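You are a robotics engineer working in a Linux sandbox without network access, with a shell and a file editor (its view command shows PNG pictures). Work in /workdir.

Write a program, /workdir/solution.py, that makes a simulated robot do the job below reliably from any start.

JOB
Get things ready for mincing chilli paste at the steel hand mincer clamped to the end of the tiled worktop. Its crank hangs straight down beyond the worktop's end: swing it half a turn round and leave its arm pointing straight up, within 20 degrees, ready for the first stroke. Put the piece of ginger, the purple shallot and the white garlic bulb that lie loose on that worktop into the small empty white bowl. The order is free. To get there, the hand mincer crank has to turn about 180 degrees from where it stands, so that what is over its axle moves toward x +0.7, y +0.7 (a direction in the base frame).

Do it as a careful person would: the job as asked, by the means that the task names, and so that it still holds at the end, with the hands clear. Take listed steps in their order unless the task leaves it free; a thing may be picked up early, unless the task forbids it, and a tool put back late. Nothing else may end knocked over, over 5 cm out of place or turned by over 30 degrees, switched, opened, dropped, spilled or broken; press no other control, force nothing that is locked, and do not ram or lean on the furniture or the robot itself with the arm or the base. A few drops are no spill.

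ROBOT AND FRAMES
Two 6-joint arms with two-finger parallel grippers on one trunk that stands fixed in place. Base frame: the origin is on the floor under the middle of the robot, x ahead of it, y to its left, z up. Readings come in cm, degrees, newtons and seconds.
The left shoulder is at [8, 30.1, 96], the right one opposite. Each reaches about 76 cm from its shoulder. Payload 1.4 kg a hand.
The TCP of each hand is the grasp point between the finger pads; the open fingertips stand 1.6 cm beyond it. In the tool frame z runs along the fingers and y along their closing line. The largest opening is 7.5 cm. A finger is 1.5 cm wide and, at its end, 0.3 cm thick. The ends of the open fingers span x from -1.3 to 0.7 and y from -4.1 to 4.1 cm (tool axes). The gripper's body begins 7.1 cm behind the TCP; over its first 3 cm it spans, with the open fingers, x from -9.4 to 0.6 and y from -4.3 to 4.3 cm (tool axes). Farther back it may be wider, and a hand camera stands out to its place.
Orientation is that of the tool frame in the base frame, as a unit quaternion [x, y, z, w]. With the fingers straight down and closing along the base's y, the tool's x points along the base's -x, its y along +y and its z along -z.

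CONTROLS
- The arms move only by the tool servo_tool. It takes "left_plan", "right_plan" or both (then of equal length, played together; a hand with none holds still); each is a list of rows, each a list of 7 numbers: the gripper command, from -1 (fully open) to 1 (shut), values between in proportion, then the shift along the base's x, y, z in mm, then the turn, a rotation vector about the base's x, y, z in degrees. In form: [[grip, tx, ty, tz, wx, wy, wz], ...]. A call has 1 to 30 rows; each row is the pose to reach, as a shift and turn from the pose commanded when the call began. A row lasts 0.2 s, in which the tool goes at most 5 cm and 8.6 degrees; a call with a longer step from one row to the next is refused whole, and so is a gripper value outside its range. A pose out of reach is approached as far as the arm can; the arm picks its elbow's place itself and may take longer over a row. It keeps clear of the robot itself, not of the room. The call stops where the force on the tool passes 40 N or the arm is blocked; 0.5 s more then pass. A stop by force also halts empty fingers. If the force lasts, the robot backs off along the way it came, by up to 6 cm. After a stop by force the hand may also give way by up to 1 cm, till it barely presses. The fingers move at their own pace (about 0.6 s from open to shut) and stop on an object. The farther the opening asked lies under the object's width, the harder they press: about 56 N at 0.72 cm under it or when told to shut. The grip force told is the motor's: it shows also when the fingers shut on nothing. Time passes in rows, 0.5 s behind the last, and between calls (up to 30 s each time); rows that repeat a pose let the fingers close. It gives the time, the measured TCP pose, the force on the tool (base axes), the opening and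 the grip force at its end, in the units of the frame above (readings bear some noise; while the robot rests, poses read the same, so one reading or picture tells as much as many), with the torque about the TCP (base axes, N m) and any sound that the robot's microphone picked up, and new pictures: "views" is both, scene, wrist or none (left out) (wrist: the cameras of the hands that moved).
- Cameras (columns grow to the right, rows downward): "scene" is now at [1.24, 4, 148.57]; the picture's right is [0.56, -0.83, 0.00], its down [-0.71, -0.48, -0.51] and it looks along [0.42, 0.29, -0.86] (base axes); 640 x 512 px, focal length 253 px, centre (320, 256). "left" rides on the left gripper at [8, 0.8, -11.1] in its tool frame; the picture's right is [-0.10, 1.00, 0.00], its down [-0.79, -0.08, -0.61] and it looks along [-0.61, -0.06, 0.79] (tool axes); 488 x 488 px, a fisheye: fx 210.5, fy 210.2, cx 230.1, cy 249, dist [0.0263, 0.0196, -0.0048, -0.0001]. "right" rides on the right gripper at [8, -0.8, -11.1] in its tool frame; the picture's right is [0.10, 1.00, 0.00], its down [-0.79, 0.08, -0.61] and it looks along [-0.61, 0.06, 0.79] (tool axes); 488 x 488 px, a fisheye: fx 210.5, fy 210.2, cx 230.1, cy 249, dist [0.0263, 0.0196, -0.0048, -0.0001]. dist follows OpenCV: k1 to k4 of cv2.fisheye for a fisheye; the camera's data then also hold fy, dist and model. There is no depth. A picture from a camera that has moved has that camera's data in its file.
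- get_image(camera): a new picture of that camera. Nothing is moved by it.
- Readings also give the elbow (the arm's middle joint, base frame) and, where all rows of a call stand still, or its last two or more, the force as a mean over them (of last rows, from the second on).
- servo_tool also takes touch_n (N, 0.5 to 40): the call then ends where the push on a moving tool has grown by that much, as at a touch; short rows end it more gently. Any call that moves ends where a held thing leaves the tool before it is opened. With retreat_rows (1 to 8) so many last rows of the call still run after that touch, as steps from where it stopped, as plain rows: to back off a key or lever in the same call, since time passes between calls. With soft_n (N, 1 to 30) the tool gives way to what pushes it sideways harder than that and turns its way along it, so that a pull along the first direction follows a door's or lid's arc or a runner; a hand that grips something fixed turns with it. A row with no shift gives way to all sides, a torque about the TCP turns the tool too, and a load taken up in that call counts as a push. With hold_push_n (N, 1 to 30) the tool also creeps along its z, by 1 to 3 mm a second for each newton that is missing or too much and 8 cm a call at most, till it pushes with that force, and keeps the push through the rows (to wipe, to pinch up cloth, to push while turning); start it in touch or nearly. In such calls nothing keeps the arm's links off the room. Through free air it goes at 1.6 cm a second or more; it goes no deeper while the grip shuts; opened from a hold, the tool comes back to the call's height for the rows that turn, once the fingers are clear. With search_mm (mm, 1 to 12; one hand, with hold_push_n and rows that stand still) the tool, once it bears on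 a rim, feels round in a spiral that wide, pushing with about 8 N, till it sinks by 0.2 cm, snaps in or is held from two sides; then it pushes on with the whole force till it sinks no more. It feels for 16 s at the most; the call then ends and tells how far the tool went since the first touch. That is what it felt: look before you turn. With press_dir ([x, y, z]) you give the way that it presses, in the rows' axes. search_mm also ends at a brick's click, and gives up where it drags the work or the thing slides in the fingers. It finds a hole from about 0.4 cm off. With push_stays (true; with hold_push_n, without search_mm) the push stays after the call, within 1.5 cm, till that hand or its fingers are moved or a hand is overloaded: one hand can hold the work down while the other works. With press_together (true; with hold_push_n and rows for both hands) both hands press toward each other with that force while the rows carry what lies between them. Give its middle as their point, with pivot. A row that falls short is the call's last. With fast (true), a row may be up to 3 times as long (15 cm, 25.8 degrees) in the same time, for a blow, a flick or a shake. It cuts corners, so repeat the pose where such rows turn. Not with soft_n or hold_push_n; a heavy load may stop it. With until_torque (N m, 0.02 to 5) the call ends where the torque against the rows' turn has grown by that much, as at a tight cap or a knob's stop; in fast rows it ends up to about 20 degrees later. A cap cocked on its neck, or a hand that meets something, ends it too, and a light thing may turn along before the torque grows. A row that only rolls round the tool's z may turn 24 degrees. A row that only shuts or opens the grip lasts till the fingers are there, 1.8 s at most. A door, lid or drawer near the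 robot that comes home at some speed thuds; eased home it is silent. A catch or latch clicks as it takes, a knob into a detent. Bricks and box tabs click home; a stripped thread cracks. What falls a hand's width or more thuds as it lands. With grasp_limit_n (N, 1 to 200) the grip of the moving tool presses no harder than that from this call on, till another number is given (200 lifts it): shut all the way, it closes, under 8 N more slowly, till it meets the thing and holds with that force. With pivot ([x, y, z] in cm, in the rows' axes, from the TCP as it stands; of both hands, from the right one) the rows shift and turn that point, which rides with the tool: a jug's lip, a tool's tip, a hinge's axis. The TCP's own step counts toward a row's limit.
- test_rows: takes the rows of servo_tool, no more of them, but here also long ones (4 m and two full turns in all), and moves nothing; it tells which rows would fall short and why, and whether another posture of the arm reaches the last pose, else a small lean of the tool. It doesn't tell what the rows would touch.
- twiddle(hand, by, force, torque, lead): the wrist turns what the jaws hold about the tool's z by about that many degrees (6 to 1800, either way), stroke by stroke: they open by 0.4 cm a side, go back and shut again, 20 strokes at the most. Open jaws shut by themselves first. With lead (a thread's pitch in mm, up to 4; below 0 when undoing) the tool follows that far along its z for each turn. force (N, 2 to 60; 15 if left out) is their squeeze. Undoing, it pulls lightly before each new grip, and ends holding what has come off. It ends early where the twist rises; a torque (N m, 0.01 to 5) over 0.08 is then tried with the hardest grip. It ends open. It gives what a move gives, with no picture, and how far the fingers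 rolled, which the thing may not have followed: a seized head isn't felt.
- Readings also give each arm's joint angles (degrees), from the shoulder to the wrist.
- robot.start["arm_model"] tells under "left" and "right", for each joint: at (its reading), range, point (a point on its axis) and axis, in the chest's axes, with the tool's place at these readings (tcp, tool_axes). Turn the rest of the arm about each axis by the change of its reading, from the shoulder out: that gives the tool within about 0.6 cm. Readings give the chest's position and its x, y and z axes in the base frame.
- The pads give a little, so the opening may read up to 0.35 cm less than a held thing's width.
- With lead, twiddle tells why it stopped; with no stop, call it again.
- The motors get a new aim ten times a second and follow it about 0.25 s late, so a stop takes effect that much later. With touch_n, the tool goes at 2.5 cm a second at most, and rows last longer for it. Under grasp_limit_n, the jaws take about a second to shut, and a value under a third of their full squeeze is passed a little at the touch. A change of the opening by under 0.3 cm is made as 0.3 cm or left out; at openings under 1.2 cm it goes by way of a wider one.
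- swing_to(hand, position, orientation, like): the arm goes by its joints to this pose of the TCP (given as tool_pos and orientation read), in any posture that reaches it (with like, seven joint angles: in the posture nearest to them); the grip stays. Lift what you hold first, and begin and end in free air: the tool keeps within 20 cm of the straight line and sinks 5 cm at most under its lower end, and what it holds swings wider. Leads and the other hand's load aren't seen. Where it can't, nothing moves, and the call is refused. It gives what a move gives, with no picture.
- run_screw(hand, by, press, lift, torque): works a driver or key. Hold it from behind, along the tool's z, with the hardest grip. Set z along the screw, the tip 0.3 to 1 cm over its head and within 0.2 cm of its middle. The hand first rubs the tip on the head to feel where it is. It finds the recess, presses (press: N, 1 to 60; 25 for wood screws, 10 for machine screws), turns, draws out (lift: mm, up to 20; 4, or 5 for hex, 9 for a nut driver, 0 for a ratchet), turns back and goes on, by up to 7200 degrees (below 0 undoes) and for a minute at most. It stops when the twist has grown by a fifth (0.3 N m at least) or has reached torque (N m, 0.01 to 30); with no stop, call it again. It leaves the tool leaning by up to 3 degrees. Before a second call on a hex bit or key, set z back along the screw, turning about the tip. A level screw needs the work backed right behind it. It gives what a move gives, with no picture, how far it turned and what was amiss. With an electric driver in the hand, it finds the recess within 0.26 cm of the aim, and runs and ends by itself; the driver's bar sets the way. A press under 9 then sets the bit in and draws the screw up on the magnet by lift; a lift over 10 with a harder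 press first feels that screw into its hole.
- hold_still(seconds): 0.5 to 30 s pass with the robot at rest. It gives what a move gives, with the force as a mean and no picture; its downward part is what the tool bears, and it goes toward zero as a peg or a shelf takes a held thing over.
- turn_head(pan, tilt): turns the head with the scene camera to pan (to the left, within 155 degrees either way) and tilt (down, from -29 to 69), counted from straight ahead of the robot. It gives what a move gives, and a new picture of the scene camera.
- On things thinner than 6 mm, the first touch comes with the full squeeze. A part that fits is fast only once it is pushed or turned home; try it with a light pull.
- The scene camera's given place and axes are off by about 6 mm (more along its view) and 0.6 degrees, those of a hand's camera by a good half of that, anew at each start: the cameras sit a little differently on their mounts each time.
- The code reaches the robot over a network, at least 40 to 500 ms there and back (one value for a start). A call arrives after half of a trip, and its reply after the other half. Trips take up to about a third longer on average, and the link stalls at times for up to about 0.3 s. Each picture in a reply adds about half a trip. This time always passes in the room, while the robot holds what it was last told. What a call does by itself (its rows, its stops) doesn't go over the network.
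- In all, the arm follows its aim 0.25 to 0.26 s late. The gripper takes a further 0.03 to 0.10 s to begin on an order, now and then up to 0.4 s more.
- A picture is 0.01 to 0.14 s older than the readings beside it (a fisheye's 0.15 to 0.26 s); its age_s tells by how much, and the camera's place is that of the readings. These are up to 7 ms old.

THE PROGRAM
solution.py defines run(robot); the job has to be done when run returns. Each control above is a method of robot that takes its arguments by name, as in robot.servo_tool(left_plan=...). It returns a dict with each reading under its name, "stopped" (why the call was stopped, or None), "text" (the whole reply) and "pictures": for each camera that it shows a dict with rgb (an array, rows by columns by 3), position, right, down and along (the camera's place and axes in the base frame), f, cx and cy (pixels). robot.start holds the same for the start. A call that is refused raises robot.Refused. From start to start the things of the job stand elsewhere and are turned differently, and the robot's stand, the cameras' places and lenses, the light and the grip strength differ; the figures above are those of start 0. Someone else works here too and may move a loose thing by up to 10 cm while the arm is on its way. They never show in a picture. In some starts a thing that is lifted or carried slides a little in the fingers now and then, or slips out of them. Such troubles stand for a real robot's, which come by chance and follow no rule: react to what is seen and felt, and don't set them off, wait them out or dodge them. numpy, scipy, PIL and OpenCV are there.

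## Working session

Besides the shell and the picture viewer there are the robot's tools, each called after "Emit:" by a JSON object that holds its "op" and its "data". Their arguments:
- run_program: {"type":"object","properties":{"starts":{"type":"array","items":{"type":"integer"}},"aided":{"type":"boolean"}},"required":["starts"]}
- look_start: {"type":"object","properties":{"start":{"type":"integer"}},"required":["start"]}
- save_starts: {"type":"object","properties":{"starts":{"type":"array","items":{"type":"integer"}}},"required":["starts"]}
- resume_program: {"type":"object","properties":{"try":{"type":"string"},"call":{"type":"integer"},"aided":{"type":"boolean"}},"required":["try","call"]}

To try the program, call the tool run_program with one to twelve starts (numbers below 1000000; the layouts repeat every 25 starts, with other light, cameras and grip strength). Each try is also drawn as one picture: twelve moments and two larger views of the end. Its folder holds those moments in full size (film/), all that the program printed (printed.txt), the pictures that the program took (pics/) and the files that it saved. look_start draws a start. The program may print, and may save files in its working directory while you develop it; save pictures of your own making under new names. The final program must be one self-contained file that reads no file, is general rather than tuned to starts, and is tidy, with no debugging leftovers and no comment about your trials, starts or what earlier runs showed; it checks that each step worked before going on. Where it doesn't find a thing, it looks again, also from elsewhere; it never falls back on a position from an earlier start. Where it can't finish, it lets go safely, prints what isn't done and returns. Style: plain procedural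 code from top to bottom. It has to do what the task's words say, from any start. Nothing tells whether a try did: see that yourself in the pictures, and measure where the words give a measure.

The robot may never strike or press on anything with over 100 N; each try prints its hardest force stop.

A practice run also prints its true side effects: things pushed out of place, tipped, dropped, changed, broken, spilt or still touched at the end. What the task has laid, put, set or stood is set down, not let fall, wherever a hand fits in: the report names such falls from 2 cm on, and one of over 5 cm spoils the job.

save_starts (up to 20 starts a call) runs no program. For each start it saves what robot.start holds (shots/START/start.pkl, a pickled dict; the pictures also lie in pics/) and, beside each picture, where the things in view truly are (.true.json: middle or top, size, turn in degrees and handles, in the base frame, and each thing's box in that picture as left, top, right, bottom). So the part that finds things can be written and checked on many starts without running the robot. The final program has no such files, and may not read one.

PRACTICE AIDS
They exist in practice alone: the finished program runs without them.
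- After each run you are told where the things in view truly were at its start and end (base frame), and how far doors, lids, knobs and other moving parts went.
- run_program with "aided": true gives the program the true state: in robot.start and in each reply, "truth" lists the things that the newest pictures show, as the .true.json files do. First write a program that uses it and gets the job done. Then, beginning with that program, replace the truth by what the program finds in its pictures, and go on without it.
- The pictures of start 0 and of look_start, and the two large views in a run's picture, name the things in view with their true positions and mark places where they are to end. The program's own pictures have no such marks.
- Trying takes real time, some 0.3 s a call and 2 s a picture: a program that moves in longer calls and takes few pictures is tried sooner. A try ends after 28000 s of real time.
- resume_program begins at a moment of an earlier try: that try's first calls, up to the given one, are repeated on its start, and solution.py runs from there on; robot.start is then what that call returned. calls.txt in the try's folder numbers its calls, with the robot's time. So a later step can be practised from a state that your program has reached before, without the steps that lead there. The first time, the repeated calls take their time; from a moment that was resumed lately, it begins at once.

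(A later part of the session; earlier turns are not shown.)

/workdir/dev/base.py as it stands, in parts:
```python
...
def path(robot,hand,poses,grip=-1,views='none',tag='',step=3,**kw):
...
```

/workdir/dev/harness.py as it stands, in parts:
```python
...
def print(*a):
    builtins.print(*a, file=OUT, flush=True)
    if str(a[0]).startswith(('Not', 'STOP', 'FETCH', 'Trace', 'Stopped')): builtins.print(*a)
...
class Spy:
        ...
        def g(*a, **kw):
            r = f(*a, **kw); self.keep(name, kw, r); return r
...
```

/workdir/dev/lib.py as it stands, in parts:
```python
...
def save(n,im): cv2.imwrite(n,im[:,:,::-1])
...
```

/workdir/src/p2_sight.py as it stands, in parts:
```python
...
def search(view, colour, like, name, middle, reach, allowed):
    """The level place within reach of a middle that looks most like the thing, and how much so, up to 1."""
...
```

```bash
cd /workdir; cat src/p4_fetch.py; cat dev/hooks.py | head -120
```

```text
# ---------------------------------------------------------------- into the bowl

OPENING = {"ginger": 6.8, "garlic": FULL_GAP, "shallot": 6.2}
TIP_CLEARANCE = {"ginger": 0.45, "garlic": 0.8, "shallot": 0.5}  # fingertips over the worktop in a grasp
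SQUEEZE = 20  # N
SHOVE_GAP, SHOVE_LENGTH = 1.4, 9.0  # the opening and the stroke with which a hemmed-in thing is pushed clear
WORST_COST = 60  # a plan that costs more is out of reach or touches something
# Points between the hand's camera and the TCP, which must stay free for it to see what is taken.
SIGHT_LINE = np.array([[6.0, 0.0, -7.5], [4.0, 0.0, -4.5], [2.5, 0.0, -2.5]])
# The bowl's inside: heights over the worktop at these distances from its axis.
BOWL_INSIDE = [0.0, 2.0, 3.0, 4.0, 4.8, 5.3, 5.6], [0.8, 0.9, 1.3, 2.2, 3.5, 4.7, 5.6]


def distance_to(job, name, points):
    """For each set of points, the least distance to a thing that stands on the worktop."""
    thing, kind = job.things[name], KINDS[name]
    away = (points - thing.place)[..., :2]
    if kind.length:
        away -= np.clip(away @ thing.axis[:2], -kind.length / 2, kind.length / 2)[..., None] * thing.axis[:2]
    return np.maximum(np.linalg.norm(away, axis=-1) - kind.radius, points[..., 2] - WORKTOP - kind.height).min(-1)


def clearance(job, points, but):
    """For each set of points, the least distance to all that stands on the worktop but one thing."""
    room = np.full(points.shape[:-2], 10.0)
    if job.clutter is not None:
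        corner, distances = job.clutter
        column, row = np.moveaxis(np.clip((points[..., :2] - corner) / 0.5, 0, len(distances) - 1).astype(int), -1, 0)
        room = np.maximum(distances[row, column], points[..., 2] - WORKTOP - 3).min(-1)
    return np.min([room] + [distance_to(job, name, points) for name in job.things if name != but], 0)


def raised(points, places, turns):
    """These poses, straight up at the height where all of the points pass over the bowl."""
    return places + np.maximum(SAFE_LEVEL - carried(points, places, turns)[..., 2].min(1), 0)[:, None] * UP


def posture_cost(job, hand, places, turns, points):
    """What speaks against coming straight down to each pose: joints near their limits, the camera near the worktop."""
    margin = np.minimum(joint_margin(motor_joints(job, hand, places, turns)),
                        joint_margin(motor_joints(job, hand, raised(points, places, turns), turns)))
    camera = carried(hand_parts(0)[3], places, turns)[..., 2].min(1) - WORKTOP
    return (np.maximum(10 - margin, 0) / 8) ** 2 + np.maximum(4 - camera, 0) ** 2 + 100 * (margin < 0)


def grasp_places(job, name, turns):
    """The TCP's places for taking a thing as deep as the worktop allows, and where along the fingers it then lies."""
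    axes = turns.as_matrix()
    across = -0.35 + 0.6 * np.maximum(-axes[:, 2, 0], 0)
    places = job.things[name].place - across[:, None] * axes[:, :, 0]
    tips = box_points([-0.6, 0.65], np.array([-1, 1]) * (OPENING[name] / 2 + 0.2), 1.6)
    depth = np.maximum(WORKTOP + TIP_CLEARANCE[name] - carried(tips, places, turns)[..., 2].min(1), 0) / -axes[:, 2, 2]
    return places - depth[:, None] * axes[:, :, 2], depth


def plan_grasp(job, hand, name, rather=None):
    """The best way for a hand to take a thing, staying with an orientation that it would rather keep."""
    axis = job.things[name].axis
    along = 0 if axis is None else np.degrees(np.arctan2(axis[1], axis[0]))
    headings = np.arange(0, 360, 12) if axis is None else np.add.outer([0, 180], np.arange(-24, 25, 6)).ravel()
    heading, lean, side = box_points(along + headings, [-24, -16, -8, 0, 8, 16, 24, 31, 38], np.arange(-15, 16, 5)).T
    turns = hand_turn(heading, lean, 0, side)
    if rather is not None:
        turns = Rotation.concatenate([turns, rather])
    axes = turns.as_matrix()
    places, depth = grasp_places(job, name, turns)
    points = np.vstack([*hand_parts(OPENING[name]), SIGHT_LINE])
    hand_points = carried(points, places, turns)
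    room = clearance(job, hand_points, name)
    cost = posture_cost(job, hand, places, turns, points) + 1.5 * np.maximum(2 - room, 0) ** 2
    cost += 30 * (room < 0.2) + 100 * ((room < -0.3) | (distance_to(job, "bowl", hand_points) < 0.7))
    cost += (axes[:, 2, 0] / 0.5) ** 2 + (axes[:, 2, 1] / 0.2) ** 2 + (np.maximum(depth - 0.7, 0) / 0.35) ** 2
    if axis is not None:
        cost += (axes[:, :, 1] @ axis / 0.2) ** 2
    if rather is not None:
        cost += (turns * rather.inv()).magnitude() * 2
    for failed in job.arms[hand].failed[name]:
        cost += 2 * ((turns * failed.inv()).magnitude() < 0.5)
    best = cost.argmin()
    return SimpleNamespace(cost=cost[best], place=places[best], turn=turns[best], room=room[best], depth=depth[best],
                           above=raised(points, places, turns)[best])


def held_shape(job, name, place, turn):
    """A thing's middle, its axis and points on it in the frame of a tool that has shut on it."""
    thing = job.things[name]
    middle = turn.inv().apply(thing.place - place) * [1, 0, 1]
    axis = None if thing.axis is None else unit(turn.inv().apply(thing.axis) * [1, 0.5, 1])
    return SimpleNamespace(name=name, middle=middle, axis=axis, points=thing_points(name, middle, axis))


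def bowl_floor(job, points, margin):
    """The height of the bowl and of what lies in it under these points, or within a margin of them."""
    bowl = job.things["bowl"].place * [1, 1, 0]
    out = np.linalg.norm((points - bowl)[..., :2], axis=-1)
    floor = WORKTOP + np.interp(out + margin, *BOWL_INSIDE) * (out < 7.5 + margin)
    for content in job.in_bowl.values():
        for middle, radius in content.balls:
            cap = radius ** 2 - np.sum((points - bowl - middle)[..., :2] ** 2, -1)
            floor = np.where(cap > 0, np.maximum(floor, middle[2] + np.sqrt(np.abs(cap))), floor)
    return floor


def plan_release(job, hand, load, gap, rather=None):
    """The pose in which a hand sets its load down lowest in the bowl and can open and draw back there."""
    bowl = job.things["bowl"].place
    toward = bowl - ARM_BASE[hand]
    heading, lean, roll = box_points(np.degrees(np.arctan2(toward[1], toward[0])) + np.array([-30, 0, 30]),
                                     np.arange(0, 64, 7), np.arange(-130, 131, 20)).T
    turns = hand_turn(heading, lean, roll + heading - heading.mean())
    if rather is not None:
        turns = Rotation.concatenate([turns, rather])
    fingers = np.vstack(hand_parts(gap + 1.0))
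    places = bowl - 2.5 * UP - turns.apply(load.middle)
    cost = posture_cost(job, hand, places, turns, np.vstack([fingers, load.points]))
    cost += (1 + turns.as_matrix()[:, 2, 2]) + (turns.as_matrix()[:, 2, 1] / 0.6) ** 2
    if load.axis is not None:
        cost += (turns.apply(load.axis)[:, 2] / 0.3) ** 2
    if rather is not None:
        cost += 2 * np.sqrt((turns * rather.inv()).magnitude())
    fit = np.argsort(cost)[:60]
    rings = [0.7] if load.axis is not None else [1.2, 1.8, 2.4, 3.0]
    spots = [[0, 0, 0]] + [[far * np.cos(at), far * np.sin(at), 0] for far in rings for at in np.arange(12) * np.pi / 6]
    each = np.repeat(fit, len(spots))
    places, turns, cost = places[each] + np.tile(spots, (len(fit), 1)), turns[each], cost[each]
    hand_points = carried(np.vstack([fingers, fingers - 3 * UP]), places, turns)
    load_points = carried(load.points, places, turns)
    rest = (bowl_floor(job, load_points, 0) - load_points[..., 2]).max(1) - 0.2
    rise = np.maximum((bowl_floor(job, hand_points, 0.6) - hand_points[..., 2]).max(1), rest) + 0.2
    places = places + rise[:, None] * UP
    above = raised(np.vstack([fingers, load.points]), places, turns)
    room = clearance(job, hand_points + rise[:, None, None] * UP, "bowl")
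    margin = np.minimum(*[joint_margin(motor_joints(job, hand, at, turns)) for at in (places, above)])
    cost += rise + 1.7 * rest + 2 * np.maximum(rise - rest - 1.6, 0) ** 2 + np.maximum(1.5 - room, 0) ** 2
    cost += 30 * (room < 0.2) + np.maximum(3 - margin, 0) + 100 * (margin < 0)
    best = cost.argmin()
    return SimpleNamespace(cost=cost[best], place=places[best], turn=turns[best], above=above[best],
                           fall=(rise - rest)[best])


def choose_hand(job, name):
    """The hand that can best take a thing and set it into the bowl."""
    costs = {}
    for hand in job.arms:
        grasp = plan_grasp(job, hand, name)
        release = plan_release(job, hand, held_shape(job, name, grasp.place, grasp.turn), 2 * KINDS[name].radius)
        costs[hand] = grasp.cost + release.cost + 2 * len(job.arms[hand].failed[name])
        print("  plan", name, hand, "%.1f %.1f room %.1f depth %.2f fall %.1f" % (grasp.cost, release.cost, grasp.room, grasp.depth, release.fall), joints_for(hand, grasp.place, grasp.turn).round(), joints_for(hand, release.place, release.turn).round())  #DBG
    return min(costs, key=costs.get)


def rise_clear(job, hand):
    """Take the hand, with what it holds, straight up over everything."""
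    place, turn = true_pose(job, hand)
    above = raised(tool_points(job.arms[hand]), place[None], Rotation.concatenate([turn]))[0]
    return move_straight(job, hand, above + 0.5 * UP, turn)


def close_in(job, hand, name):
    """Bring the open fingers round a thing, looking on the way. Tells whether they got there."""
    job.arms[hand].gap = OPENING[name]
    grasp = plan_grasp(job, hand, name)
    for _ in range(4):
        if grasp.cost > WORST_COST or not travel(job, hand, grasp.above, grasp.turn) or name not in look(job, hand)[1]:
            return False
        before, grasp = grasp, plan_grasp(job, hand, name, grasp.turn)
        if np.linalg.norm(grasp.place - before.place) < 2 and (grasp.turn * before.turn.inv()).magnitude() < 0.3:
            break
    if grasp.cost > WORST_COST:
        return False
    place, turn, turns = grasp.place, grasp.turn, Rotation.concatenate([grasp.turn])
    if not travel(job, hand, grasp.above, turn):
        return False
    for height in (KINDS[name].height, 0):
        if not move_straight(job, hand, place + height * UP, turn) or not (height or settle(job, hand, place, turn)):
            return False
        if name not in look(job, hand)[1]:
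            return height == 0 and not is_gone(job.views[-1], name, job.things[name].place)
        before, place = place, grasp_places(job, name, turns)[0][0]
        print("  near", name, height, "shift", place - before, "off", true_pose(job, hand)[0] - place, "landmark", job.marks[job.things[name].mark].place - job.things[name].place)  #DBG
        room = clearance(job, carried(tool_points(job.arms[hand]), place[None], turns), name)[0]
        if np.linalg.norm(place - before) > 2 or room < min(grasp.room - 0.5, 0.2):
            return False
    return settle(job, hand, place, turn, within=0.3)


def shut_on(job, hand, name):
    """Shut the fingers on a thing, and again a little higher where a fingertip catches on the worktop's edge."""
    for _ in range(3):
        place, turn = true_pose(job, hand)
        if set_gap(job, hand, 0, grasp_limit_n=SQUEEZE) < 2 * KINDS[name].radius + 1.3:
            job.arms[hand].load = held_shape(job, name, place, turn)
            return
        print("  CAUGHT", name)  #DBG
        set_gap(job, hand, OPENING[name])
        settle(job, hand, place + 0.4 * UP, turn)


def holds(job, hand):
    """Whether a load is between the fingers."""
    load = job.arms[hand].load
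    if load is None or "left the tool" in job.reading["text"]:
        return False
    return job.reading[hand + "_finger_gap"] > KINDS[load.name].radius and job.reading[hand + "_grasp_force"] > 3


def see_bowl(job, hand, release):
    """Make sure of the bowl's place before going down into it, looking from ever farther off."""
    back = release.turn.apply([-3.0, 0, -3.0])
    for view_from in (release.above + back, release.above + 2 * back + 3 * UP, release.above + 10 * UP - [8, 0, 0]):
        if not travel(job, hand, view_from, release.turn) or not holds(job, hand):
            return False
        if "bowl" in look(job, hand)[1]:
            return True
    return False


def let_go(job, hand):
    """Open just enough to leave the load where it is, and draw back from it."""
    arm = job.arms[hand]
    set_gap(job, hand, job.reading[hand + "_finger_gap"] + 1.1)
    probe(job, hand, "open", "ginger")  #DBG
    arm.load = None
    place, turn = true_pose(job, hand)
    # The joints' friction lets the hand follow sideways before it follows upward, so it is eased up first.
    for back in (0, 3):
        move_straight(job, hand, place + 1.3 * UP - back * turn.apply(UP), turn, pace=1.0)
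    probe(job, hand, "back", "ginger")  #DBG
    rise_clear(job, hand)


def note_in_bowl(job, name, middle, axis, seen):
    """Keep where a thing lies in the bowl, as balls placed from the bowl's axis, and whether it was seen there."""
    kind = KINDS[name]
    middle = middle - job.things["bowl"].place * [1, 1, 0]
    balls = [(middle, 0.85 * kind.radius)]
    if axis is not None:
        balls += [(middle + at * kind.length * axis, size * kind.radius)
                  for at, size in ((-0.55, 0.55), (-0.28, 0.72), (0.28, 0.72), (0.55, 0.55))]
    job.in_bowl[name] = SimpleNamespace(balls=balls, seen=seen)
    job.things.pop(name, None)


def check_bowl(job, hand, release):
    """Look from over the bowl at where its contents have come to lie."""
    job.arms[hand].gap = FULL_GAP
    travel(job, hand, release.above + release.turn.apply([-3.0, 0, -3.0]), release.turn)
    view = look(job, hand)[0]
    for name in list(job.in_bowl):
        sight = spot_in_bowl(job, view, name)
        print("    bowl", name, view.score, view.info, None if sight is None else (sight.place - job.things["bowl"].place))  #DBG
        if sight is not None:
            note_in_bowl(job, name, sight.place, sight.axis, seen=True)


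def set_into_bowl(job, hand):
    """Carry the load over the bowl, lower it in and let go. Tells whether it was let go there."""
    load, gap = job.arms[hand].load, job.reading[hand + "_finger_gap"]
    release = plan_release(job, hand, load, gap)
    for _ in range(4):
        if release.cost > WORST_COST or not see_bowl(job, hand, release):
            return False
        before, release = release, plan_release(job, hand, load, gap, release.turn)
        if np.linalg.norm(release.place - before.place) < 4 and (release.turn * before.turn.inv()).magnitude() < 0.4:
            break
    print("  release %.1f fall %.1f" % (release.cost, release.fall), release.place + release.turn.apply(load.middle) - job.things["bowl"].place)  #DBG
    if release.cost > WORST_COST or not travel(job, hand, release.above, release.turn):
        return False
    if move_straight(job, hand, release.place, release.turn, pace=1.0):
        probe(job, hand, "first")  #DBG
        settle(job, hand, release.place, release.turn, within=0.35, most=1.0)
    if not holds(job, hand) or np.linalg.norm(true_pose(job, hand)[0] - release.place) > 1.8:
        return False
    probe(job, hand, "down")  #DBG
    let_go(job, hand)
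    middle = release.place + release.turn.apply(load.middle) - release.fall * UP
    note_in_bowl(job, load.name, middle, None if load.axis is None else release.turn.apply(load.axis), seen=False)
    check_bowl(job, hand, release)
    probe(job, hand, "after", load.name)  #DBG
    return True


def carry_back(job, hand, place, turn):
    """Lower the load again to where it was taken from."""
    rise_clear(job, hand)
    travel(job, hand, raised(tool_points(job.arms[hand]), place[None], Rotation.concatenate([turn]))[0], turn)
    move_straight(job, hand, place, turn, pace=1.0)


def fetch(job, name):
    """Take a thing from the worktop and set it into the bowl. Tells whether every step went well."""
    hand = choose_hand(job, name)
    park(job, OTHER[hand])
    fake_move(job, name)  #DBG
    arrived = close_in(job, hand, name)
    job.misses[name] = 0 if arrived else job.misses[name] + 1
    place, turn = true_pose(job, hand)
    if arrived:
        shut_on(job, hand, name)
    if holds(job, hand):
        del job.things[name]
        rise_clear(job, hand)
        probe(job, hand, "lifted")  #DBG
        fake_slip(job, hand)  #DBG
        if holds(job, hand) and set_into_bowl(job, hand):
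            return True
    job.arms[hand].failed[name].append(turn)
    if holds(job, hand):
        carry_back(job, hand, place, turn)
    let_go(job, hand)
    return False


def track_cost(job, name, ways):
    """What speaks against sliding a thing along each way: other things, the worktop's edges, a place out of reach."""
    track = job.things[name].place + np.multiply.outer([0, 2, SHOVE_LENGTH - 1.5], ways)
    room_now, room_soon, room_then = clearance(job, track[..., None, :], name)
    astray = np.linalg.norm(track - WITHIN_REACH[0], axis=2)
    to_edges = np.array([-TO_WALL, OFF_END]).T
    outermost = (np.array([mark.place for mark in job.marks]) @ to_edges).max(0)
    barred = (room_soon < np.minimum(room_now - 0.2, 2.5)) | (astray[-1] > np.maximum(astray[0], 14))
    barred |= (track[-1] @ to_edges > outermost + 0.5).any(1)
    return 2 * np.maximum(7 - room_then, 0) + 0.5 * astray[-1] + 100 * barred


def plan_shove(job, hand, name):
    """The best way for a hand to push a thing into the open with its fingertips."""
    thing, points = job.things[name], np.vstack(hand_parts(SHOVE_GAP))
    toward = thing.place - ARM_BASE[hand]
    postures = box_points(np.arange(0, 56, 9), np.arange(-105, 106, 35), np.arange(-30, 31, 15))
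    bearings = np.arange(24) * np.pi / 12
    turns = hand_turn(np.degrees(np.arctan2(toward[1], toward[0])), *np.repeat(postures, len(bearings), 0).T)
    ways = np.tile(np.c_[np.cos(bearings), np.sin(bearings), 0 * bearings], (len(postures), 1))
    behind = ((thing.place - thing_points(name, thing.place, thing.axis)) @ ways.T).max(0) + 1.8
    places = thing.place - behind[:, None] * ways - turns.apply(1.2 * UP)
    places += (WORKTOP + 0.6 - carried(points, places, turns)[..., 2].min(1))[:, None] * UP
    ends = places + SHOVE_LENGTH * ways
    # On the way the fingertips follow in the thing's track, which may lead under the bowl's rim.
    checks = (points, places, None), (points[points[:, 2] < -1], (places + ends) / 2, name), (points, ends, name)
    room = np.min([clearance(job, carried(part, at, turns), but) for part, at, but in checks], 0)
    cost = posture_cost(job, hand, places, turns, points) + posture_cost(job, hand, ends, turns, points)
    cost += track_cost(job, name, ways) + 2 * np.maximum(1.5 - room, 0) ** 2 + 100 * (room < 0)
    cost += 2 * np.sum(turns.apply([0, 1, 0]) * ways, 1) ** 2 + (places[:, 2] - WORKTOP - 2) ** 2
    best = cost.argmin()
    return SimpleNamespace(hand=hand, cost=cost[best], place=places[best], turn=turns[best], end=ends[best],
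                           above=raised(points, places, turns)[best])


def shove(job, name):
    """Push a thing that the fingers can't get round out of its place, unless it or the bowl is moved meanwhile."""
    job.misses[name] = 0
    push = min((plan_shove(job, hand, name) for hand in job.arms), key=lambda plan: plan.cost)
    print("STOP shove", name, push.hand, "%.1f" % push.cost, "at", job.things[name].place - job.things["bowl"].place, job.things[name].axis, "way", push.end - push.place)  #DBG
    if push.cost > WORST_COST:
        return
    hand, before = push.hand, np.array([thing.place for thing in job.things.values()])
    park(job, OTHER[hand])
    job.arms[hand].gap = FULL_GAP
    if not travel(job, hand, push.above, push.turn):
        return
    look(job, hand)
    if np.abs([thing.place for thing in job.things.values()] - before).max() > 2.5:
        print("STOP shove: moved")  #DBG
        return
    set_gap(job, hand, SHOVE_GAP)
    if move_straight(job, hand, push.place, push.turn) and settle(job, hand, push.place, push.turn, within=0.3):
        move_straight(job, hand, push.end, push.turn, pace=0.6)
    probe(job, hand, "shoved", name)  #DBG
    let_go(job, hand)

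TN={'bowl':'sauce bowl','plate':'plastic dish'}
SW=[];TRACE=0;PROBE=1
def probe(job,hand,tag,name=None):
    if not PROBE: return True
    job.robot.get_image(camera=hand);load=job.arms[hand].load;name=name or load.name
    if name not in TR or 'sauce bowl' not in TR: return True
    p,R=true_pose(job,hand);T=np.array(TR[name]['centre']);B=np.array(TR['sauce bowl']['centre'])
    shift=np.r_[(job.things['bowl'].place-B)[:2],0]
    if tag=='lifted': print('  lifted',name,'gap',job.reading[hand+'_finger_gap'],'in tool',R.inv().apply(T+shift-p),'believed',load.middle,'shift',shift)
    else: print('  ',tag,name,'from bowl',np.r_[(T-B)[:2],T[2]-WORKTOP],'B',B,TR['sauce bowl']['yaw'],'tcp',p-job.things['bowl'].place,'z',R.apply(UP),'y',R.apply([0,1,0]))
    return True

FAKE_ON=''
DONE=set()
def rng(job):
    if not hasattr(job,'rng'): job.rng=np.random.default_rng(int(abs(sum(job.robot.start['left_tool_pos'])*100)))
    return job.rng
def ghost(job,name):
    r=rng(job);t=job.things[name]
    for _ in range(200):
        a=r.uniform(0,6.28);p=t.place+r.uniform(3,10)*np.array([np.cos(a),np.sin(a),0])
        ok=all(np.linalg.norm((p-o.place)[:2])>KINDS[n].radius+KINDS[name].radius+2 for n,o in job.things.items() if n!=name)
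        if ok and 36<p[0]<(64 if name=='bowl' else 58) and -10<p[1]<22: break
    print('STOP-FAKE move',name,(p-t.place).round(1))
    job.marks.append(SimpleNamespace(first=p,place=p));t.mark=len(job.marks)-1;t.place=p
    if t.axis is not None: t.axis=Rotation.from_rotvec(r.uniform(-1,1)*UP).apply(t.axis)
def fake_move(job,name):
    if 'm' in FAKE_ON and ('m',name) not in DONE:
        DONE.add(('m',name));ghost(job,name)
def fake_slip(job,hand):
    name=job.arms[hand].load.name;r=rng(job)
    if ('s',name) in DONE: return
    DONE.add(('s',name))
    if 'n' in FAKE_ON and name=='ginger':
        B=job.things['bowl'].place;load=job.arms[hand].load
        for _ in range(300):
            a=r.uniform(1.2,5.1);d=r.uniform(7.3,8.6);T=B+d*np.array([np.cos(a),np.sin(a),0])
            tw=T-ARM_BASE[hand];R=hand_turn(np.degrees(np.arctan2(tw[1],tw[0])),r.uniform(10,40),r.uniform(-90,90))
            q=T-R.apply(load.middle);q=raised(tool_points(job.arms[hand]),q[None],Rotation.concatenate([R]))[0]-1.2*UP
            if joint_margin(motor_joints(job,hand,q,R))>6 and clearance(job,(T*[1,1,0]+(WORKTOP+1)*UP)[None,None],'bowl')[0]>4 and (load.axis is None or abs(R.apply(load.axis)[2])<0.25): break
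        travel(job,hand,q,R);move_straight(job,hand,q,R);print('STOP-FAKE near',name,round(np.degrees(a)),round(d,1))
        set_gap(job,hand,job.reading[hand+'_finger_gap']+0.8);set_gap(job,hand,0)
    elif 's' in FAKE_ON and r.random()<0.6:
        p,R=true_pose(job,hand);f=r.uniform(0,1);q=p+f*(job.things['bowl'].place-p)*[1,1,0]
        travel(job,hand,q,R);print('STOP-FAKE slip',name,round(f,2),'from bowl',np.linalg.norm((q-job.things['bowl'].place)[:2]).round(1))
        set_gap(job,hand,job.reading[hand+'_finger_gap']+0.8);set_gap(job,hand,0)
    elif 'm' in FAKE_ON: ghost(job,'bowl')
def fake_goal(job,goal):
    return goal+rng(job).choice([-16,14]) if 'g' in FAKE_ON else goal

def fake_stop(job,hand):
    if 'x' in FAKE_ON and rng(job).random()<0.25:
        before=np.array(job.reading[hand+'_tool_pos']);lead=tool_pose(hand,job.arms[hand].aim)[0]-before;t=job.reading['clock']
        stay_put(job,hand);r=LOG[-1]['r']
        print('  stay',len(LOG)-1,hand,'lead',lead,'went',np.array(r[hand+'_tool_pos'])-before,'gap',job.reading[hand+'_finger_gap'],r[hand+'_finger_gap'],'F',job.reading[hand+'_grasp_force'],r[hand+'_grasp_force'],'t %.1f'%(r['clock']-t))
```

```bash
cd /workdir; cat > dev/expo.py <<'EOF'
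import glob,os,re,numpy as np
from PIL import Image
rows={}
for d in sorted(glob.glob('shots/*/pics'))+sorted(glob.glob('runs/*/pics')):
    m=re.search(r'shots/(\d+)/',d) or re.search(r'start(\d+)/',d)
    if not m: continue
    s=int(m.group(1))
    if s in rows: continue
    r=[]
    for c in ('scene','left','right'):
        f=f'{d}/000_{c}.png'
        if not os.path.exists(f): r=None;break
        a=np.asarray(Image.open(f).convert('RGB')).astype(int)
        mx=a.max(2)
        if c!='scene':
            yy,xx=np.mgrid[:a.shape[0],:a.shape[1]];k=np.hypot(xx-230,yy-249)<235
            mx=mx[k]
        r+= [(mx>=253).mean()*100,np.percentile(mx,85)]
    if r: rows[s]=r
print(len(rows))
A=np.array(list(rows.values()));S=list(rows)
for i,c in enumerate(('scene','left','right')):
    o=np.argsort(-A[:,2*i])[:8]
    print(c,'sat%',[(S[k],round(A[k,2*i],1),int(A[k,2*i+1])) for k in o])
    print('   p85 percentiles',np.percentile(A[:,2*i+1],[0,5,25,50,75,90,95,100]))
    o=np.argsort(A[:,2*i+1])[:4]; print('   darkest',[(S[k],int(A[k,2*i+1])) for k in o])
EOF
python3 dev/expo.py; ls runs/036_start2006 runs/036_start2006/pics | head -30; ls shots | wc -l
```

```text
130
scene sat% [(27, np.float64(12.3), 245), (28, np.float64(8.8), 234), (53, np.float64(6.6), 216), (24, np.float64(5.6), 212), (3310, np.float64(2.7), 203), (57, np.float64(2.7), 213), (46, np.float64(2.6), 204), (105, np.float64(2.5), 203)]
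   p85 percentiles [151.   167.   178.   184.5  192.   201.1  205.55 245.  ]
   darkest [(38, 151), (20, 158), (7, 159), (3003, 164)]
left sat% [(825, np.float64(12.8), 248), (56, np.float64(3.1), 202), (60, np.float64(2.9), 204), (43, np.float64(2.9), 213), (12, np.float64(2.3), 196), (105, np.float64(1.7), 195), (61, np.float64(1.7), 199), (21118, np.float64(1.5), 194)]
   p85 percentiles [136.   148.   162.25 173.   180.75 191.1  195.55 248.  ]
   darkest [(3008, 136), (3001, 143), (1027, 145), (29, 145)]
right sat% [(2006, np.float64(31.7), 255), (2, np.float64(5.0), 218), (208, np.float64(4.3), 214), (3002, np.float64(3.8), 214), (41, np.float64(3.8), 203), (3015, np.float64(3.6), 213), (3009, np.float64(1.9), 201), (3017, np.float64(1.8), 201)]
   p85 percentiles [134.   158.   170.   180.   188.75 200.   203.   255.  ]
   darkest [(106, 134), (320, 144), (57, 146), (3001, 147)]
runs/036_start2006:
calls.txt
dbg.txt
film
film.png
log.pkl
pics
printed.txt
solution.py

runs/036_start2006/pics:
000_left.json
000_left.png
000_right.json
000_right.png
000_scene.json
000_scene.png
003_scene.json
003_scene.png
008_right.json
008_right.png
012_right.json
012_right.png
015_right.json
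015_right.png
023_left.json
023_left.png
027_left.json
027_left.png
031_left.json
60
```

```bash
cd /workdir; ls runs | grep -E "start(825|27|28|53|24)$"; ls runs/036_start2006/pics | grep png | tr '\n' ' '; python3 - <<'EOF'
from PIL import Image
import glob
fs=['runs/036_start2006/pics/000_right.png','runs/036_start2006/pics/008_right.png','runs/036_start2006/pics/012_right.png']
fs+=[sorted(glob.glob('runs/*start825/pics/000_left.png'))[-1]]+sorted(glob.glob('runs/*start825/pics/*_left.png'))[-3:-1]
print(fs)
W=Image.new('RGB',(488*3,488*2))
for i,f in enumerate(fs): W.paste(Image.open(f).convert('RGB'),(488*(i%3),488*(i//3)))
W.save('pics/expo1.png')
EOF
```

```text
022_start24
023_start24
029_start53
030_start53
031_start53
032_start825
033_start825
000_left.png 000_right.png 000_scene.png 003_scene.png 008_right.png 012_right.png 015_right.png 023_left.png 027_left.png 031_left.png 035_left.png 040_left.png 044_left.png 048_left.png 052_left.png 056_left.png 057_left.png 059_left.png 063_left.png 067_left.png 068_left.png 074_right.png 076_right.png 080_right.png 084_scene.png 088_right.png 090_right.png 094_right.png 097_scene.png 101_right.png 105_right.png 110_right.png 115_right.png 118_right.png 122_right.png 125_right.png 131_right.png 134_right.png 138_scene.png 141_right.png 144_right.png 147_right.png 150_scene.png 153_left.png 158_left.png 165_left.png 169_left.png 172_left.png 175_left.png 178_left.png 180_left.png 183_left.png 187_left.png 188_left.png 192_left.png 198_left.png 200_left.png 203_left.png 206_scene.png 209_left.png 213_left.png 219_left.png 222_left.png 225_left.png 229_left.png 231_left.png 233_left.png 236_left.png 240_left.png 241_left.png 244_scene.png 246_scene.png 251_left.png 254_left.png 257_left.png 291_scene.png ['runs/036_start2006/pics/000_right.png',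 'runs/036_start2006/pics/008_right.png', 'runs/036_start2006/pics/012_right.png', 'runs/033_start825/pics/000_left.png', 'runs/033_start825/pics/139_left.png', 'runs/033_start825/pics/142_left.png']
```

View /workdir/pics/expo1.png

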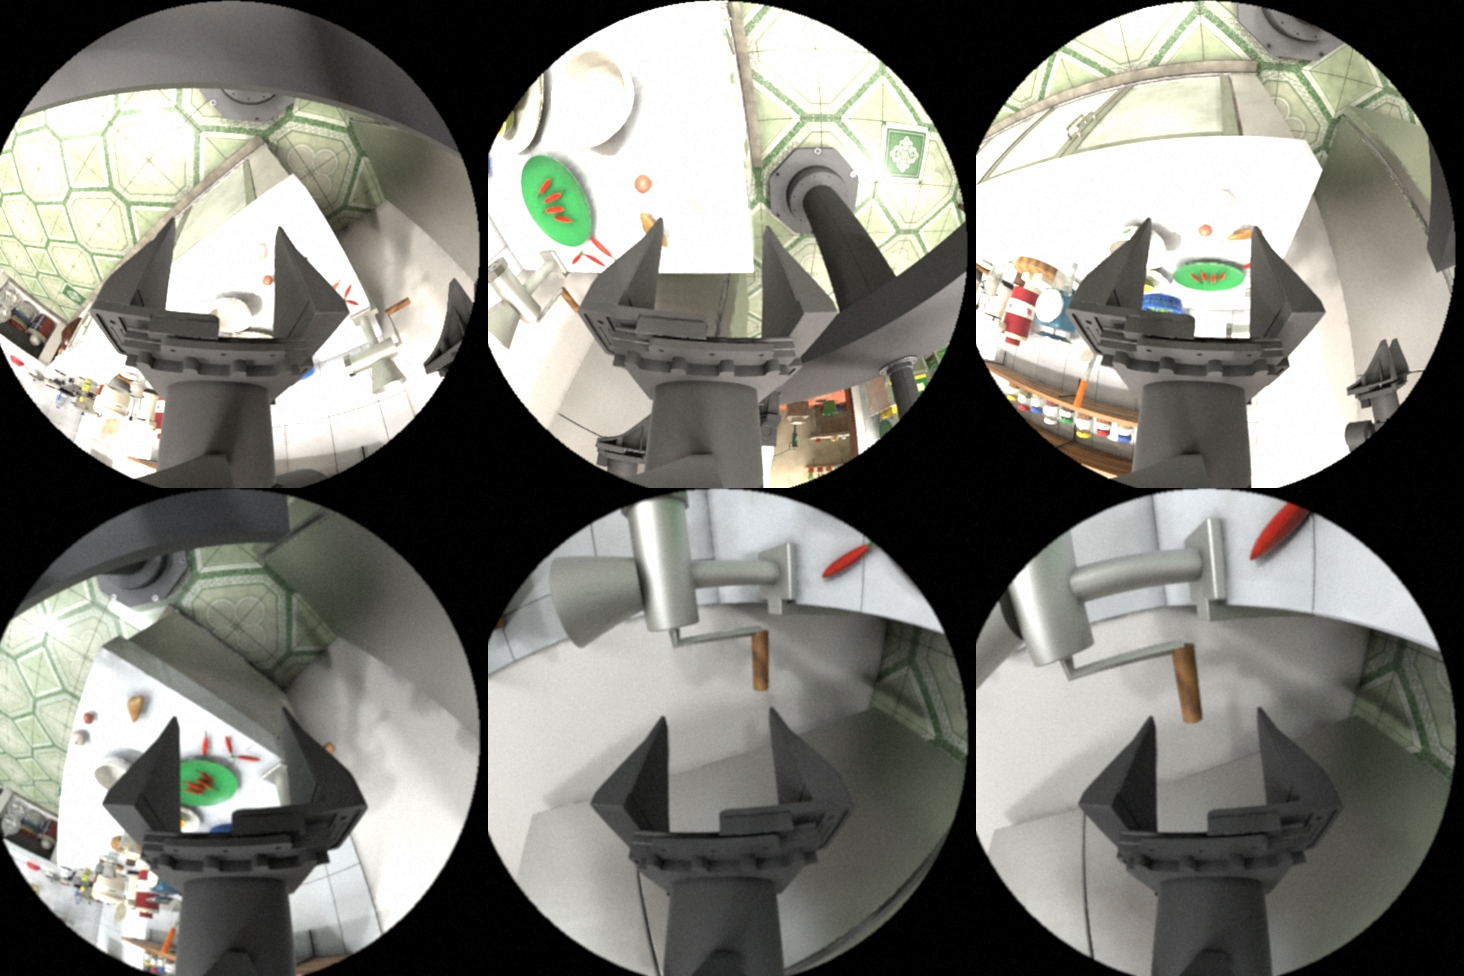

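```bash
cd /workdir; cat > dev/expo2.py <<'EOF'
import glob,os,re,numpy as np
from PIL import Image
out=[]
seen=set()
for d in sorted(glob.glob('runs/*/pics'))[::-1]:
    s=int(re.search(r'start(\d+)/',d).group(1))
    if s in seen: continue
    fs={c:sorted(glob.glob(f'{d}/*_{c}.png')) for c in ('scene','left','right')}
    if len(fs['left'])<6: continue
    seen.add(s)
    for c,l in fs.items():
        v=[]
        for f in l[:40]:
            a=np.asarray(Image.open(f).convert('RGB')).astype(int);mx=a.max(2);g=a.mean(2)
            if c!='scene':
                yy,xx=np.mgrid[:a.shape[0],:a.shape[1]];k=np.hypot(xx-230,yy-249)<235
                mx=mx[k];g=g[k]
            v.append([(mx>=253).mean()*100,g.mean()])
        v=np.array(v)
        if len(v): out.append((s,c,len(v),np.median(v[:,0]),v[:,0].max(),v[:,1].mean(),v[:,1].std()))
print(len(seen))
for c in ('scene','left','right'):
    o=sorted([r for r in out if r[1]==c],key=lambda r:-r[4])
    print(c)
    for r in o[:7]: print('  %d n=%d sat med %.1f max %.1f mean %.0f sd %.1f'%(r[0],*r[2:]))
    print('  mean pct',np.percentile([r[5] for r in o],[0,10,50,90,100]).round(),'sd pct',np.percentile([r[6] for r in o],[0,10,50,90,100]).round(1))
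EOF
python3 dev/expo2.py
```

```text
95
scene
  53 n=9 sat med 4.5 max 6.6 mean 132 sd 3.4
  24 n=30 sat med 3.4 max 5.6 mean 130 sd 3.0
  3310 n=7 sat med 1.1 max 2.7 mean 123 sd 2.9
  57 n=5 sat med 1.2 max 2.7 mean 128 sd 5.0
  46 n=7 sat med 1.8 max 2.6 mean 130 sd 0.4
  105 n=5 sat med 1.1 max 2.5 mean 128 sd 1.1
  61229 n=5 sat med 2.3 max 2.4 mean 126 sd 1.5
  mean pct [ 98. 106. 115. 125. 132.] sd pct [0.2 0.5 1.2 3.1 5. ]
left
  56 n=35 sat med 6.4 max 36.5 mean 150 sd 18.1
  18 n=32 sat med 1.0 max 27.5 mean 132 sd 14.7
  61 n=40 sat med 6.7 max 18.8 mean 143 sd 11.1
  19 n=32 sat med 0.6 max 18.0 mean 132 sd 13.3
  825 n=23 sat med 5.7 max 17.6 mean 142 sd 14.9
  105 n=17 sat med 8.4 max 14.6 mean 138 sd 13.1
  43 n=32 sat med 1.1 max 13.9 mean 135 sd 14.9
  mean pct [ 96. 109. 119. 129. 150.] sd pct [ 6.8  8.9 10.9 13.7 18.1]
right
  2006 n=22 sat med 43.4 max 53.9 mean 187 sd 7.1
  22 n=26 sat med 3.1 max 23.1 mean 145 sd 12.7
  63 n=37 sat med 0.3 max 15.1 mean 132 sd 10.0
  49 n=30 sat med 0.6 max 12.8 mean 137 sd 13.9
  2 n=30 sat med 0.8 max 9.9 mean 132 sd 8.2
  4 n=37 sat med 0.5 max 6.8 mean 128 sd 6.9
  613 n=26 sat med 0.2 max 6.5 mean 134 sd 11.1
  mean pct [ 92. 103. 116. 131. 187.] sd pct [ 0.   2.8  8.4 10.7 13.9]
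```

Emit:
{"op": "save_starts", "data": {"starts": [3020,3021,3022,3023,3024,3025,3026,3027,3028,3029,3030,3031,3032,3033,3034,3035,3036,3037,3038,3039]}}

```text
shots/3020: start.pkl, pics/000_scene.true.json, pics/000_right.true.json, pics/000_left.true.json
shots/3021: start.pkl, pics/000_scene.true.json, pics/000_right.true.json, pics/000_left.true.json
shots/3022: start.pkl, pics/000_scene.true.json, pics/000_right.true.json, pics/000_left.true.json
shots/3023: start.pkl, pics/000_scene.true.json, pics/000_right.true.json, pics/000_left.true.json
shots/3024: start.pkl, pics/000_scene.true.json, pics/000_right.true.json, pics/000_left.true.json
shots/3025: start.pkl, pics/000_scene.true.json, pics/000_right.true.json, pics/000_left.true.json
shots/3026: start.pkl, pics/000_scene.true.json, pics/000_right.true.json, pics/000_left.true.json
shots/3027: start.pkl, pics/000_scene.true.json, pics/000_right.true.json, pics/000_left.true.json
shots/3028: start.pkl, pics/000_scene.true.json, pics/000_right.true.json, pics/000_left.true.json
shots/3029: start.pkl, pics/000_scene.true.json, pics/000_right.true.json, pics/000_left.true.json
shots/3030: start.pkl, pics/000_scene.true.json, pics/000_right.true.json, pics/000_left.true.json
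shots/3031: start.pkl, pics/000_scene.true.json, pics/000_right.true.json, pics/000_left.true.json
shots/3032: start.pkl, pics/000_scene.true.json, pics/000_right.true.json, pics/000_left.true.json
shots/3033: start.pkl, pics/000_scene.true.json, pics/000_right.true.json, pics/000_left.true.json
shots/3034: start.pkl, pics/000_scene.true.json, pics/000_right.true.json, pics/000_left.true.json
shots/3035: start.pkl, pics/000_scene.true.json, pics/000_right.true.json, pics/000_left.true.json
shots/3036: start.pkl, pics/000_scene.true.json, pics/000_right.true.json, pics/000_left.true.json
shots/3037: start.pkl, pics/000_scene.true.json, pics/000_right.true.json, pics/000_left.true.json
shots/3038: start.pkl, pics/000_scene.true.json, pics/000_right.true.json, pics/000_left.true.json
shots/3039: start.pkl, pics/000_scene.true.json, pics/000_right.true.json, pics/000_left.true.json
```

Emit:
{"op": "save_starts", "data": {"starts": [3040,3041,3042,3043,3044,3045,3046,3047,3048,3049,3050,3051,3052,3053,3054,3055,3056,3057,3058,3059]}}

```text
shots/3040: start.pkl, pics/000_scene.true.json, pics/000_right.true.json, pics/000_left.true.json
shots/3041: start.pkl, pics/000_scene.true.json, pics/000_right.true.json, pics/000_left.true.json
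shots/3042: start.pkl, pics/000_scene.true.json, pics/000_right.true.json, pics/000_left.true.json
shots/3043: start.pkl, pics/000_scene.true.json, pics/000_right.true.json, pics/000_left.true.json
shots/3044: start.pkl, pics/000_scene.true.json, pics/000_right.true.json, pics/000_left.true.json
shots/3045: start.pkl, pics/000_scene.true.json, pics/000_right.true.json, pics/000_left.true.json
shots/3046: start.pkl, pics/000_scene.true.json, pics/000_right.true.json, pics/000_left.true.json
shots/3047: start.pkl, pics/000_scene.true.json, pics/000_right.true.json, pics/000_left.true.json
shots/3048: start.pkl, pics/000_scene.true.json, pics/000_right.true.json, pics/000_left.true.json
shots/3049: start.pkl, pics/000_scene.true.json, pics/000_right.true.json, pics/000_left.true.json
shots/3050: start.pkl, pics/000_scene.true.json, pics/000_right.true.json, pics/000_left.true.json
shots/3051: start.pkl, pics/000_scene.true.json, pics/000_right.true.json, pics/000_left.true.json
shots/3052: start.pkl, pics/000_scene.true.json, pics/000_right.true.json, pics/000_left.true.json
shots/3053: start.pkl, pics/000_scene.true.json, pics/000_right.true.json, pics/000_left.true.json
shots/3054: start.pkl, pics/000_scene.true.json, pics/000_right.true.json, pics/000_left.true.json
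shots/3055: start.pkl, pics/000_scene.true.json, pics/000_right.true.json, pics/000_left.true.json
shots/3056: start.pkl, pics/000_scene.true.json, pics/000_right.true.json, pics/000_left.true.json
shots/3057: start.pkl, pics/000_scene.true.json, pics/000_right.true.json, pics/000_left.true.json
shots/3058: start.pkl, pics/000_scene.true.json, pics/000_right.true.json, pics/000_left.true.json
shots/3059: start.pkl, pics/000_scene.true.json, pics/000_right.true.json, pics/000_left.true.json
```

Emit:
{"op": "save_starts", "data": {"starts": [3060,3061,3062,3063,3064,3065,3066,3067,3068,3069,3070,3071,3072,3073,3074,3075,3076,3077,3078,3079]}}

```text
shots/3060: start.pkl, pics/000_scene.true.json, pics/000_right.true.json, pics/000_left.true.json
shots/3061: start.pkl, pics/000_scene.true.json, pics/000_right.true.json, pics/000_left.true.json
shots/3062: start.pkl, pics/000_scene.true.json, pics/000_right.true.json, pics/000_left.true.json
shots/3063: start.pkl, pics/000_scene.true.json, pics/000_right.true.json, pics/000_left.true.json
shots/3064: start.pkl, pics/000_scene.true.json, pics/000_right.true.json, pics/000_left.true.json
shots/3065: start.pkl, pics/000_scene.true.json, pics/000_right.true.json, pics/000_left.true.json
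shots/3066: start.pkl, pics/000_scene.true.json, pics/000_right.true.json, pics/000_left.true.json
shots/3067: start.pkl, pics/000_scene.true.json, pics/000_right.true.json, pics/000_left.true.json
shots/3068: start.pkl, pics/000_scene.true.json, pics/000_right.true.json, pics/000_left.true.json
shots/3069: start.pkl, pics/000_scene.true.json, pics/000_right.true.json, pics/000_left.true.json
shots/3070: start.pkl, pics/000_scene.true.json, pics/000_right.true.json, pics/000_left.true.json
shots/3071: start.pkl, pics/000_scene.true.json, pics/000_right.true.json, pics/000_left.true.json
shots/3072: start.pkl, pics/000_scene.true.json, pics/000_right.true.json, pics/000_left.true.json
shots/3073: start.pkl, pics/000_scene.true.json, pics/000_right.true.json, pics/000_left.true.json
shots/3074: start.pkl, pics/000_scene.true.json, pics/000_right.true.json, pics/000_left.true.json
shots/3075: start.pkl, pics/000_scene.true.json, pics/000_right.true.json, pics/000_left.true.json
shots/3076: start.pkl, pics/000_scene.true.json, pics/000_right.true.json, pics/000_left.true.json
shots/3077: start.pkl, pics/000_scene.true.json, pics/000_right.true.json, pics/000_left.true.json
shots/3078: start.pkl, pics/000_scene.true.json, pics/000_right.true.json, pics/000_left.true.json
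shots/3079: start.pkl, pics/000_scene.true.json, pics/000_right.true.json, pics/000_left.true.json
```

Emit:
{"op": "save_starts", "data": {"starts": [3080,3081,3082,3083,3084,3085,3086,3087,3088,3089,3090,3091,3092,3093,3094,3095,3096,3097,3098,3099]}}

```text
shots/3080: start.pkl, pics/000_scene.true.json, pics/000_right.true.json, pics/000_left.true.json
shots/3081: start.pkl, pics/000_scene.true.json, pics/000_right.true.json, pics/000_left.true.json
shots/3082: start.pkl, pics/000_scene.true.json, pics/000_right.true.json, pics/000_left.true.json
shots/3083: start.pkl, pics/000_scene.true.json, pics/000_right.true.json, pics/000_left.true.json
shots/3084: start.pkl, pics/000_scene.true.json, pics/000_right.true.json, pics/000_left.true.json
shots/3085: start.pkl, pics/000_scene.true.json, pics/000_right.true.json, pics/000_left.true.json
shots/3086: start.pkl, pics/000_scene.true.json, pics/000_right.true.json, pics/000_left.true.json
shots/3087: start.pkl, pics/000_scene.true.json, pics/000_right.true.json, pics/000_left.true.json
shots/3088: start.pkl, pics/000_scene.true.json, pics/000_right.true.json, pics/000_left.true.json
shots/3089: start.pkl, pics/000_scene.true.json, pics/000_right.true.json, pics/000_left.true.json
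shots/3090: start.pkl, pics/000_scene.true.json, pics/000_right.true.json, pics/000_left.true.json
shots/3091: start.pkl, pics/000_scene.true.json, pics/000_right.true.json, pics/000_left.true.json
shots/3092: start.pkl, pics/000_scene.true.json, pics/000_right.true.json, pics/000_left.true.json
shots/3093: start.pkl, pics/000_scene.true.json, pics/000_right.true.json, pics/000_left.true.json
shots/3094: start.pkl, pics/000_scene.true.json, pics/000_right.true.json, pics/000_left.true.json
shots/3095: start.pkl, pics/000_scene.true.json, pics/000_right.true.json, pics/000_left.true.json
shots/3096: start.pkl, pics/000_scene.true.json, pics/000_right.true.json, pics/000_left.true.json
shots/3097: start.pkl, pics/000_scene.true.json, pics/000_right.true.json, pics/000_left.true.json
shots/3098: start.pkl, pics/000_scene.true.json, pics/000_right.true.json, pics/000_left.true.json
shots/3099: start.pkl, pics/000_scene.true.json, pics/000_right.true.json, pics/000_left.true.json
```

Emit:
{"op": "save_starts", "data": {"starts": [3100,3101,3102,3103,3104,3105,3106,3107,3108,3109,3110,3111,3112,3113,3114,3115,3116,3117,3118,3119]}}

```text
shots/3100: start.pkl, pics/000_scene.true.json, pics/000_right.true.json, pics/000_left.true.json
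shots/3101: start.pkl, pics/000_scene.true.json, pics/000_right.true.json, pics/000_left.true.json
shots/3102: start.pkl, pics/000_scene.true.json, pics/000_right.true.json, pics/000_left.true.json
shots/3103: start.pkl, pics/000_scene.true.json, pics/000_right.true.json, pics/000_left.true.json
shots/3104: start.pkl, pics/000_scene.true.json, pics/000_right.true.json, pics/000_left.true.json
shots/3105: start.pkl, pics/000_scene.true.json, pics/000_right.true.json, pics/000_left.true.json
shots/3106: start.pkl, pics/000_scene.true.json, pics/000_right.true.json, pics/000_left.true.json
shots/3107: start.pkl, pics/000_scene.true.json, pics/000_right.true.json, pics/000_left.true.json
shots/3108: start.pkl, pics/000_scene.true.json, pics/000_right.true.json, pics/000_left.true.json
shots/3109: start.pkl, pics/000_scene.true.json, pics/000_right.true.json, pics/000_left.true.json
shots/3110: start.pkl, pics/000_scene.true.json, pics/000_right.true.json, pics/000_left.true.json
shots/3111: start.pkl, pics/000_scene.true.json, pics/000_right.true.json, pics/000_left.true.json
shots/3112: start.pkl, pics/000_scene.true.json, pics/000_right.true.json, pics/000_left.true.json
shots/3113: start.pkl, pics/000_scene.true.json, pics/000_right.true.json, pics/000_left.true.json
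shots/3114: start.pkl, pics/000_scene.true.json, pics/000_right.true.json, pics/000_left.true.json
shots/3115: start.pkl, pics/000_scene.true.json, pics/000_right.true.json, pics/000_left.true.json
shots/3116: start.pkl, pics/000_scene.true.json, pics/000_right.true.json, pics/000_left.true.json
shots/3117: start.pkl, pics/000_scene.true.json, pics/000_right.true.json, pics/000_left.true.json
shots/3118: start.pkl, pics/000_scene.true.json, pics/000_right.true.json, pics/000_left.true.json
shots/3119: start.pkl, pics/000_scene.true.json, pics/000_right.true.json, pics/000_left.true.json
```

```bash
cd /workdir; cat b.sh final.sh; ls dev; cat dev/harness.py 2>/dev/null | head -70
```

```text
#!/bin/bash
cd /workdir; ./build.sh src/p1_arm.py src/p2_sight.py src/p3_look.py src/p4_fetch.py src/p5_crank.py src/p6_main.py dev/hooks.py dev/harness.py
#!/bin/bash
cd /workdir; python3 - <<'P'
import re
s=''.join(open('src/%s.py'%n).read() for n in('p1_arm','p2_sight','p3_look','p4_fetch','p5_crank','p6_main'))
s=''.join(l for l in s.splitlines(True) if not l.rstrip().endswith('#DBG'))
s=re.sub(r'\n{4,}','\n\n\n',s).rstrip()+'\n'
open('solution.py','w').write(s)
P
python3 -m py_compile solution.py && wc -l solution.py; grep -n -E "DBG|probe|fake_|TR\[|view\.(score|info)|open\(|job\.cost" solution.py
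base.py
c1.py
c2.py
c3.py
c4.py
c5.py
c6.py
cal.pkl
cmp_plans.py
data.pkl
data2.pkl
ds.py
e1.py
e2.py
e3.py
e4.py
err.pkl
ev.py
ev2.py
expo.py
expo2.py
final_a.py
final_b.py
fit.py
fit2.py
harness.py
hooks.py
kin.py
lg.py
lib.py
m.png
m2.png
man.pkl
man.py
mkset.py
mos.py
r1.py
r2.py
r3.py
r4.py
r5.py
reg.py
replay.py
s1.py
s2.py
s3.py
shove_test.py
slide.py
slide2.py
src_before_shove
src_before_zero
src_final_b
sub.py
summ.py
t1.py
t10.py
t11.py
t12.py
t2.py
t3.py
t4.py
t5.py
t6.py
t7.py
t8.py
t9.py
tab.py
v1.py
v2.py
v3.py
x1.py
x2.py
x3.py


# ======================= dev harness (not part of the final program)
import pickle, traceback
import builtins
OUT = open('dbg.txt', 'w')
def print(*a):
    builtins.print(*a, file=OUT, flush=True)
    if str(a[0]).startswith(('Not', 'STOP', 'FETCH', 'Trace', 'Stopped')): builtins.print(*a)
LOG = []
TR = {'hand mincer crank': dict(now=0, handles=[np.zeros(3)])}
TAG = ['']
class Spy:
    def __init__(self, robot):
        self.r = robot; self.start = robot.start; self.Refused = robot.Refused; self.keep('start', {}, robot.start)
    def keep(self, name, kw, r):
        for t in r.get('truth') or []: TR[t['name']] = t
        LOG.append(dict(call=name, kw=kw, tag=TAG[0], r=dict(r), TR=dict(TR)))
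        if 'out of reach' in r.get('text', ''): print('STOP-REACH', len(LOG) - 1, [l for l in r['text'].split('\n') if 'out of reach' in l])
        if r.get('stopped'): print('STOPPED', len(LOG) - 1, name, r['stopped'])
    def __getattr__(self, name):
        f = getattr(self.r, name)
        def g(*a, **kw):
            r = f(*a, **kw); self.keep(name, kw, r); return r
        return g
np.set_printoptions(suppress=True, linewidth=200, precision=2, legacy='1.25')
_run = run
def run(robot):
    try:
        _run(Spy(robot))
    except Exception:
        print(traceback.format_exc())
    finally:
        pickle.dump(LOG, open('log.pkl', 'wb'))
```

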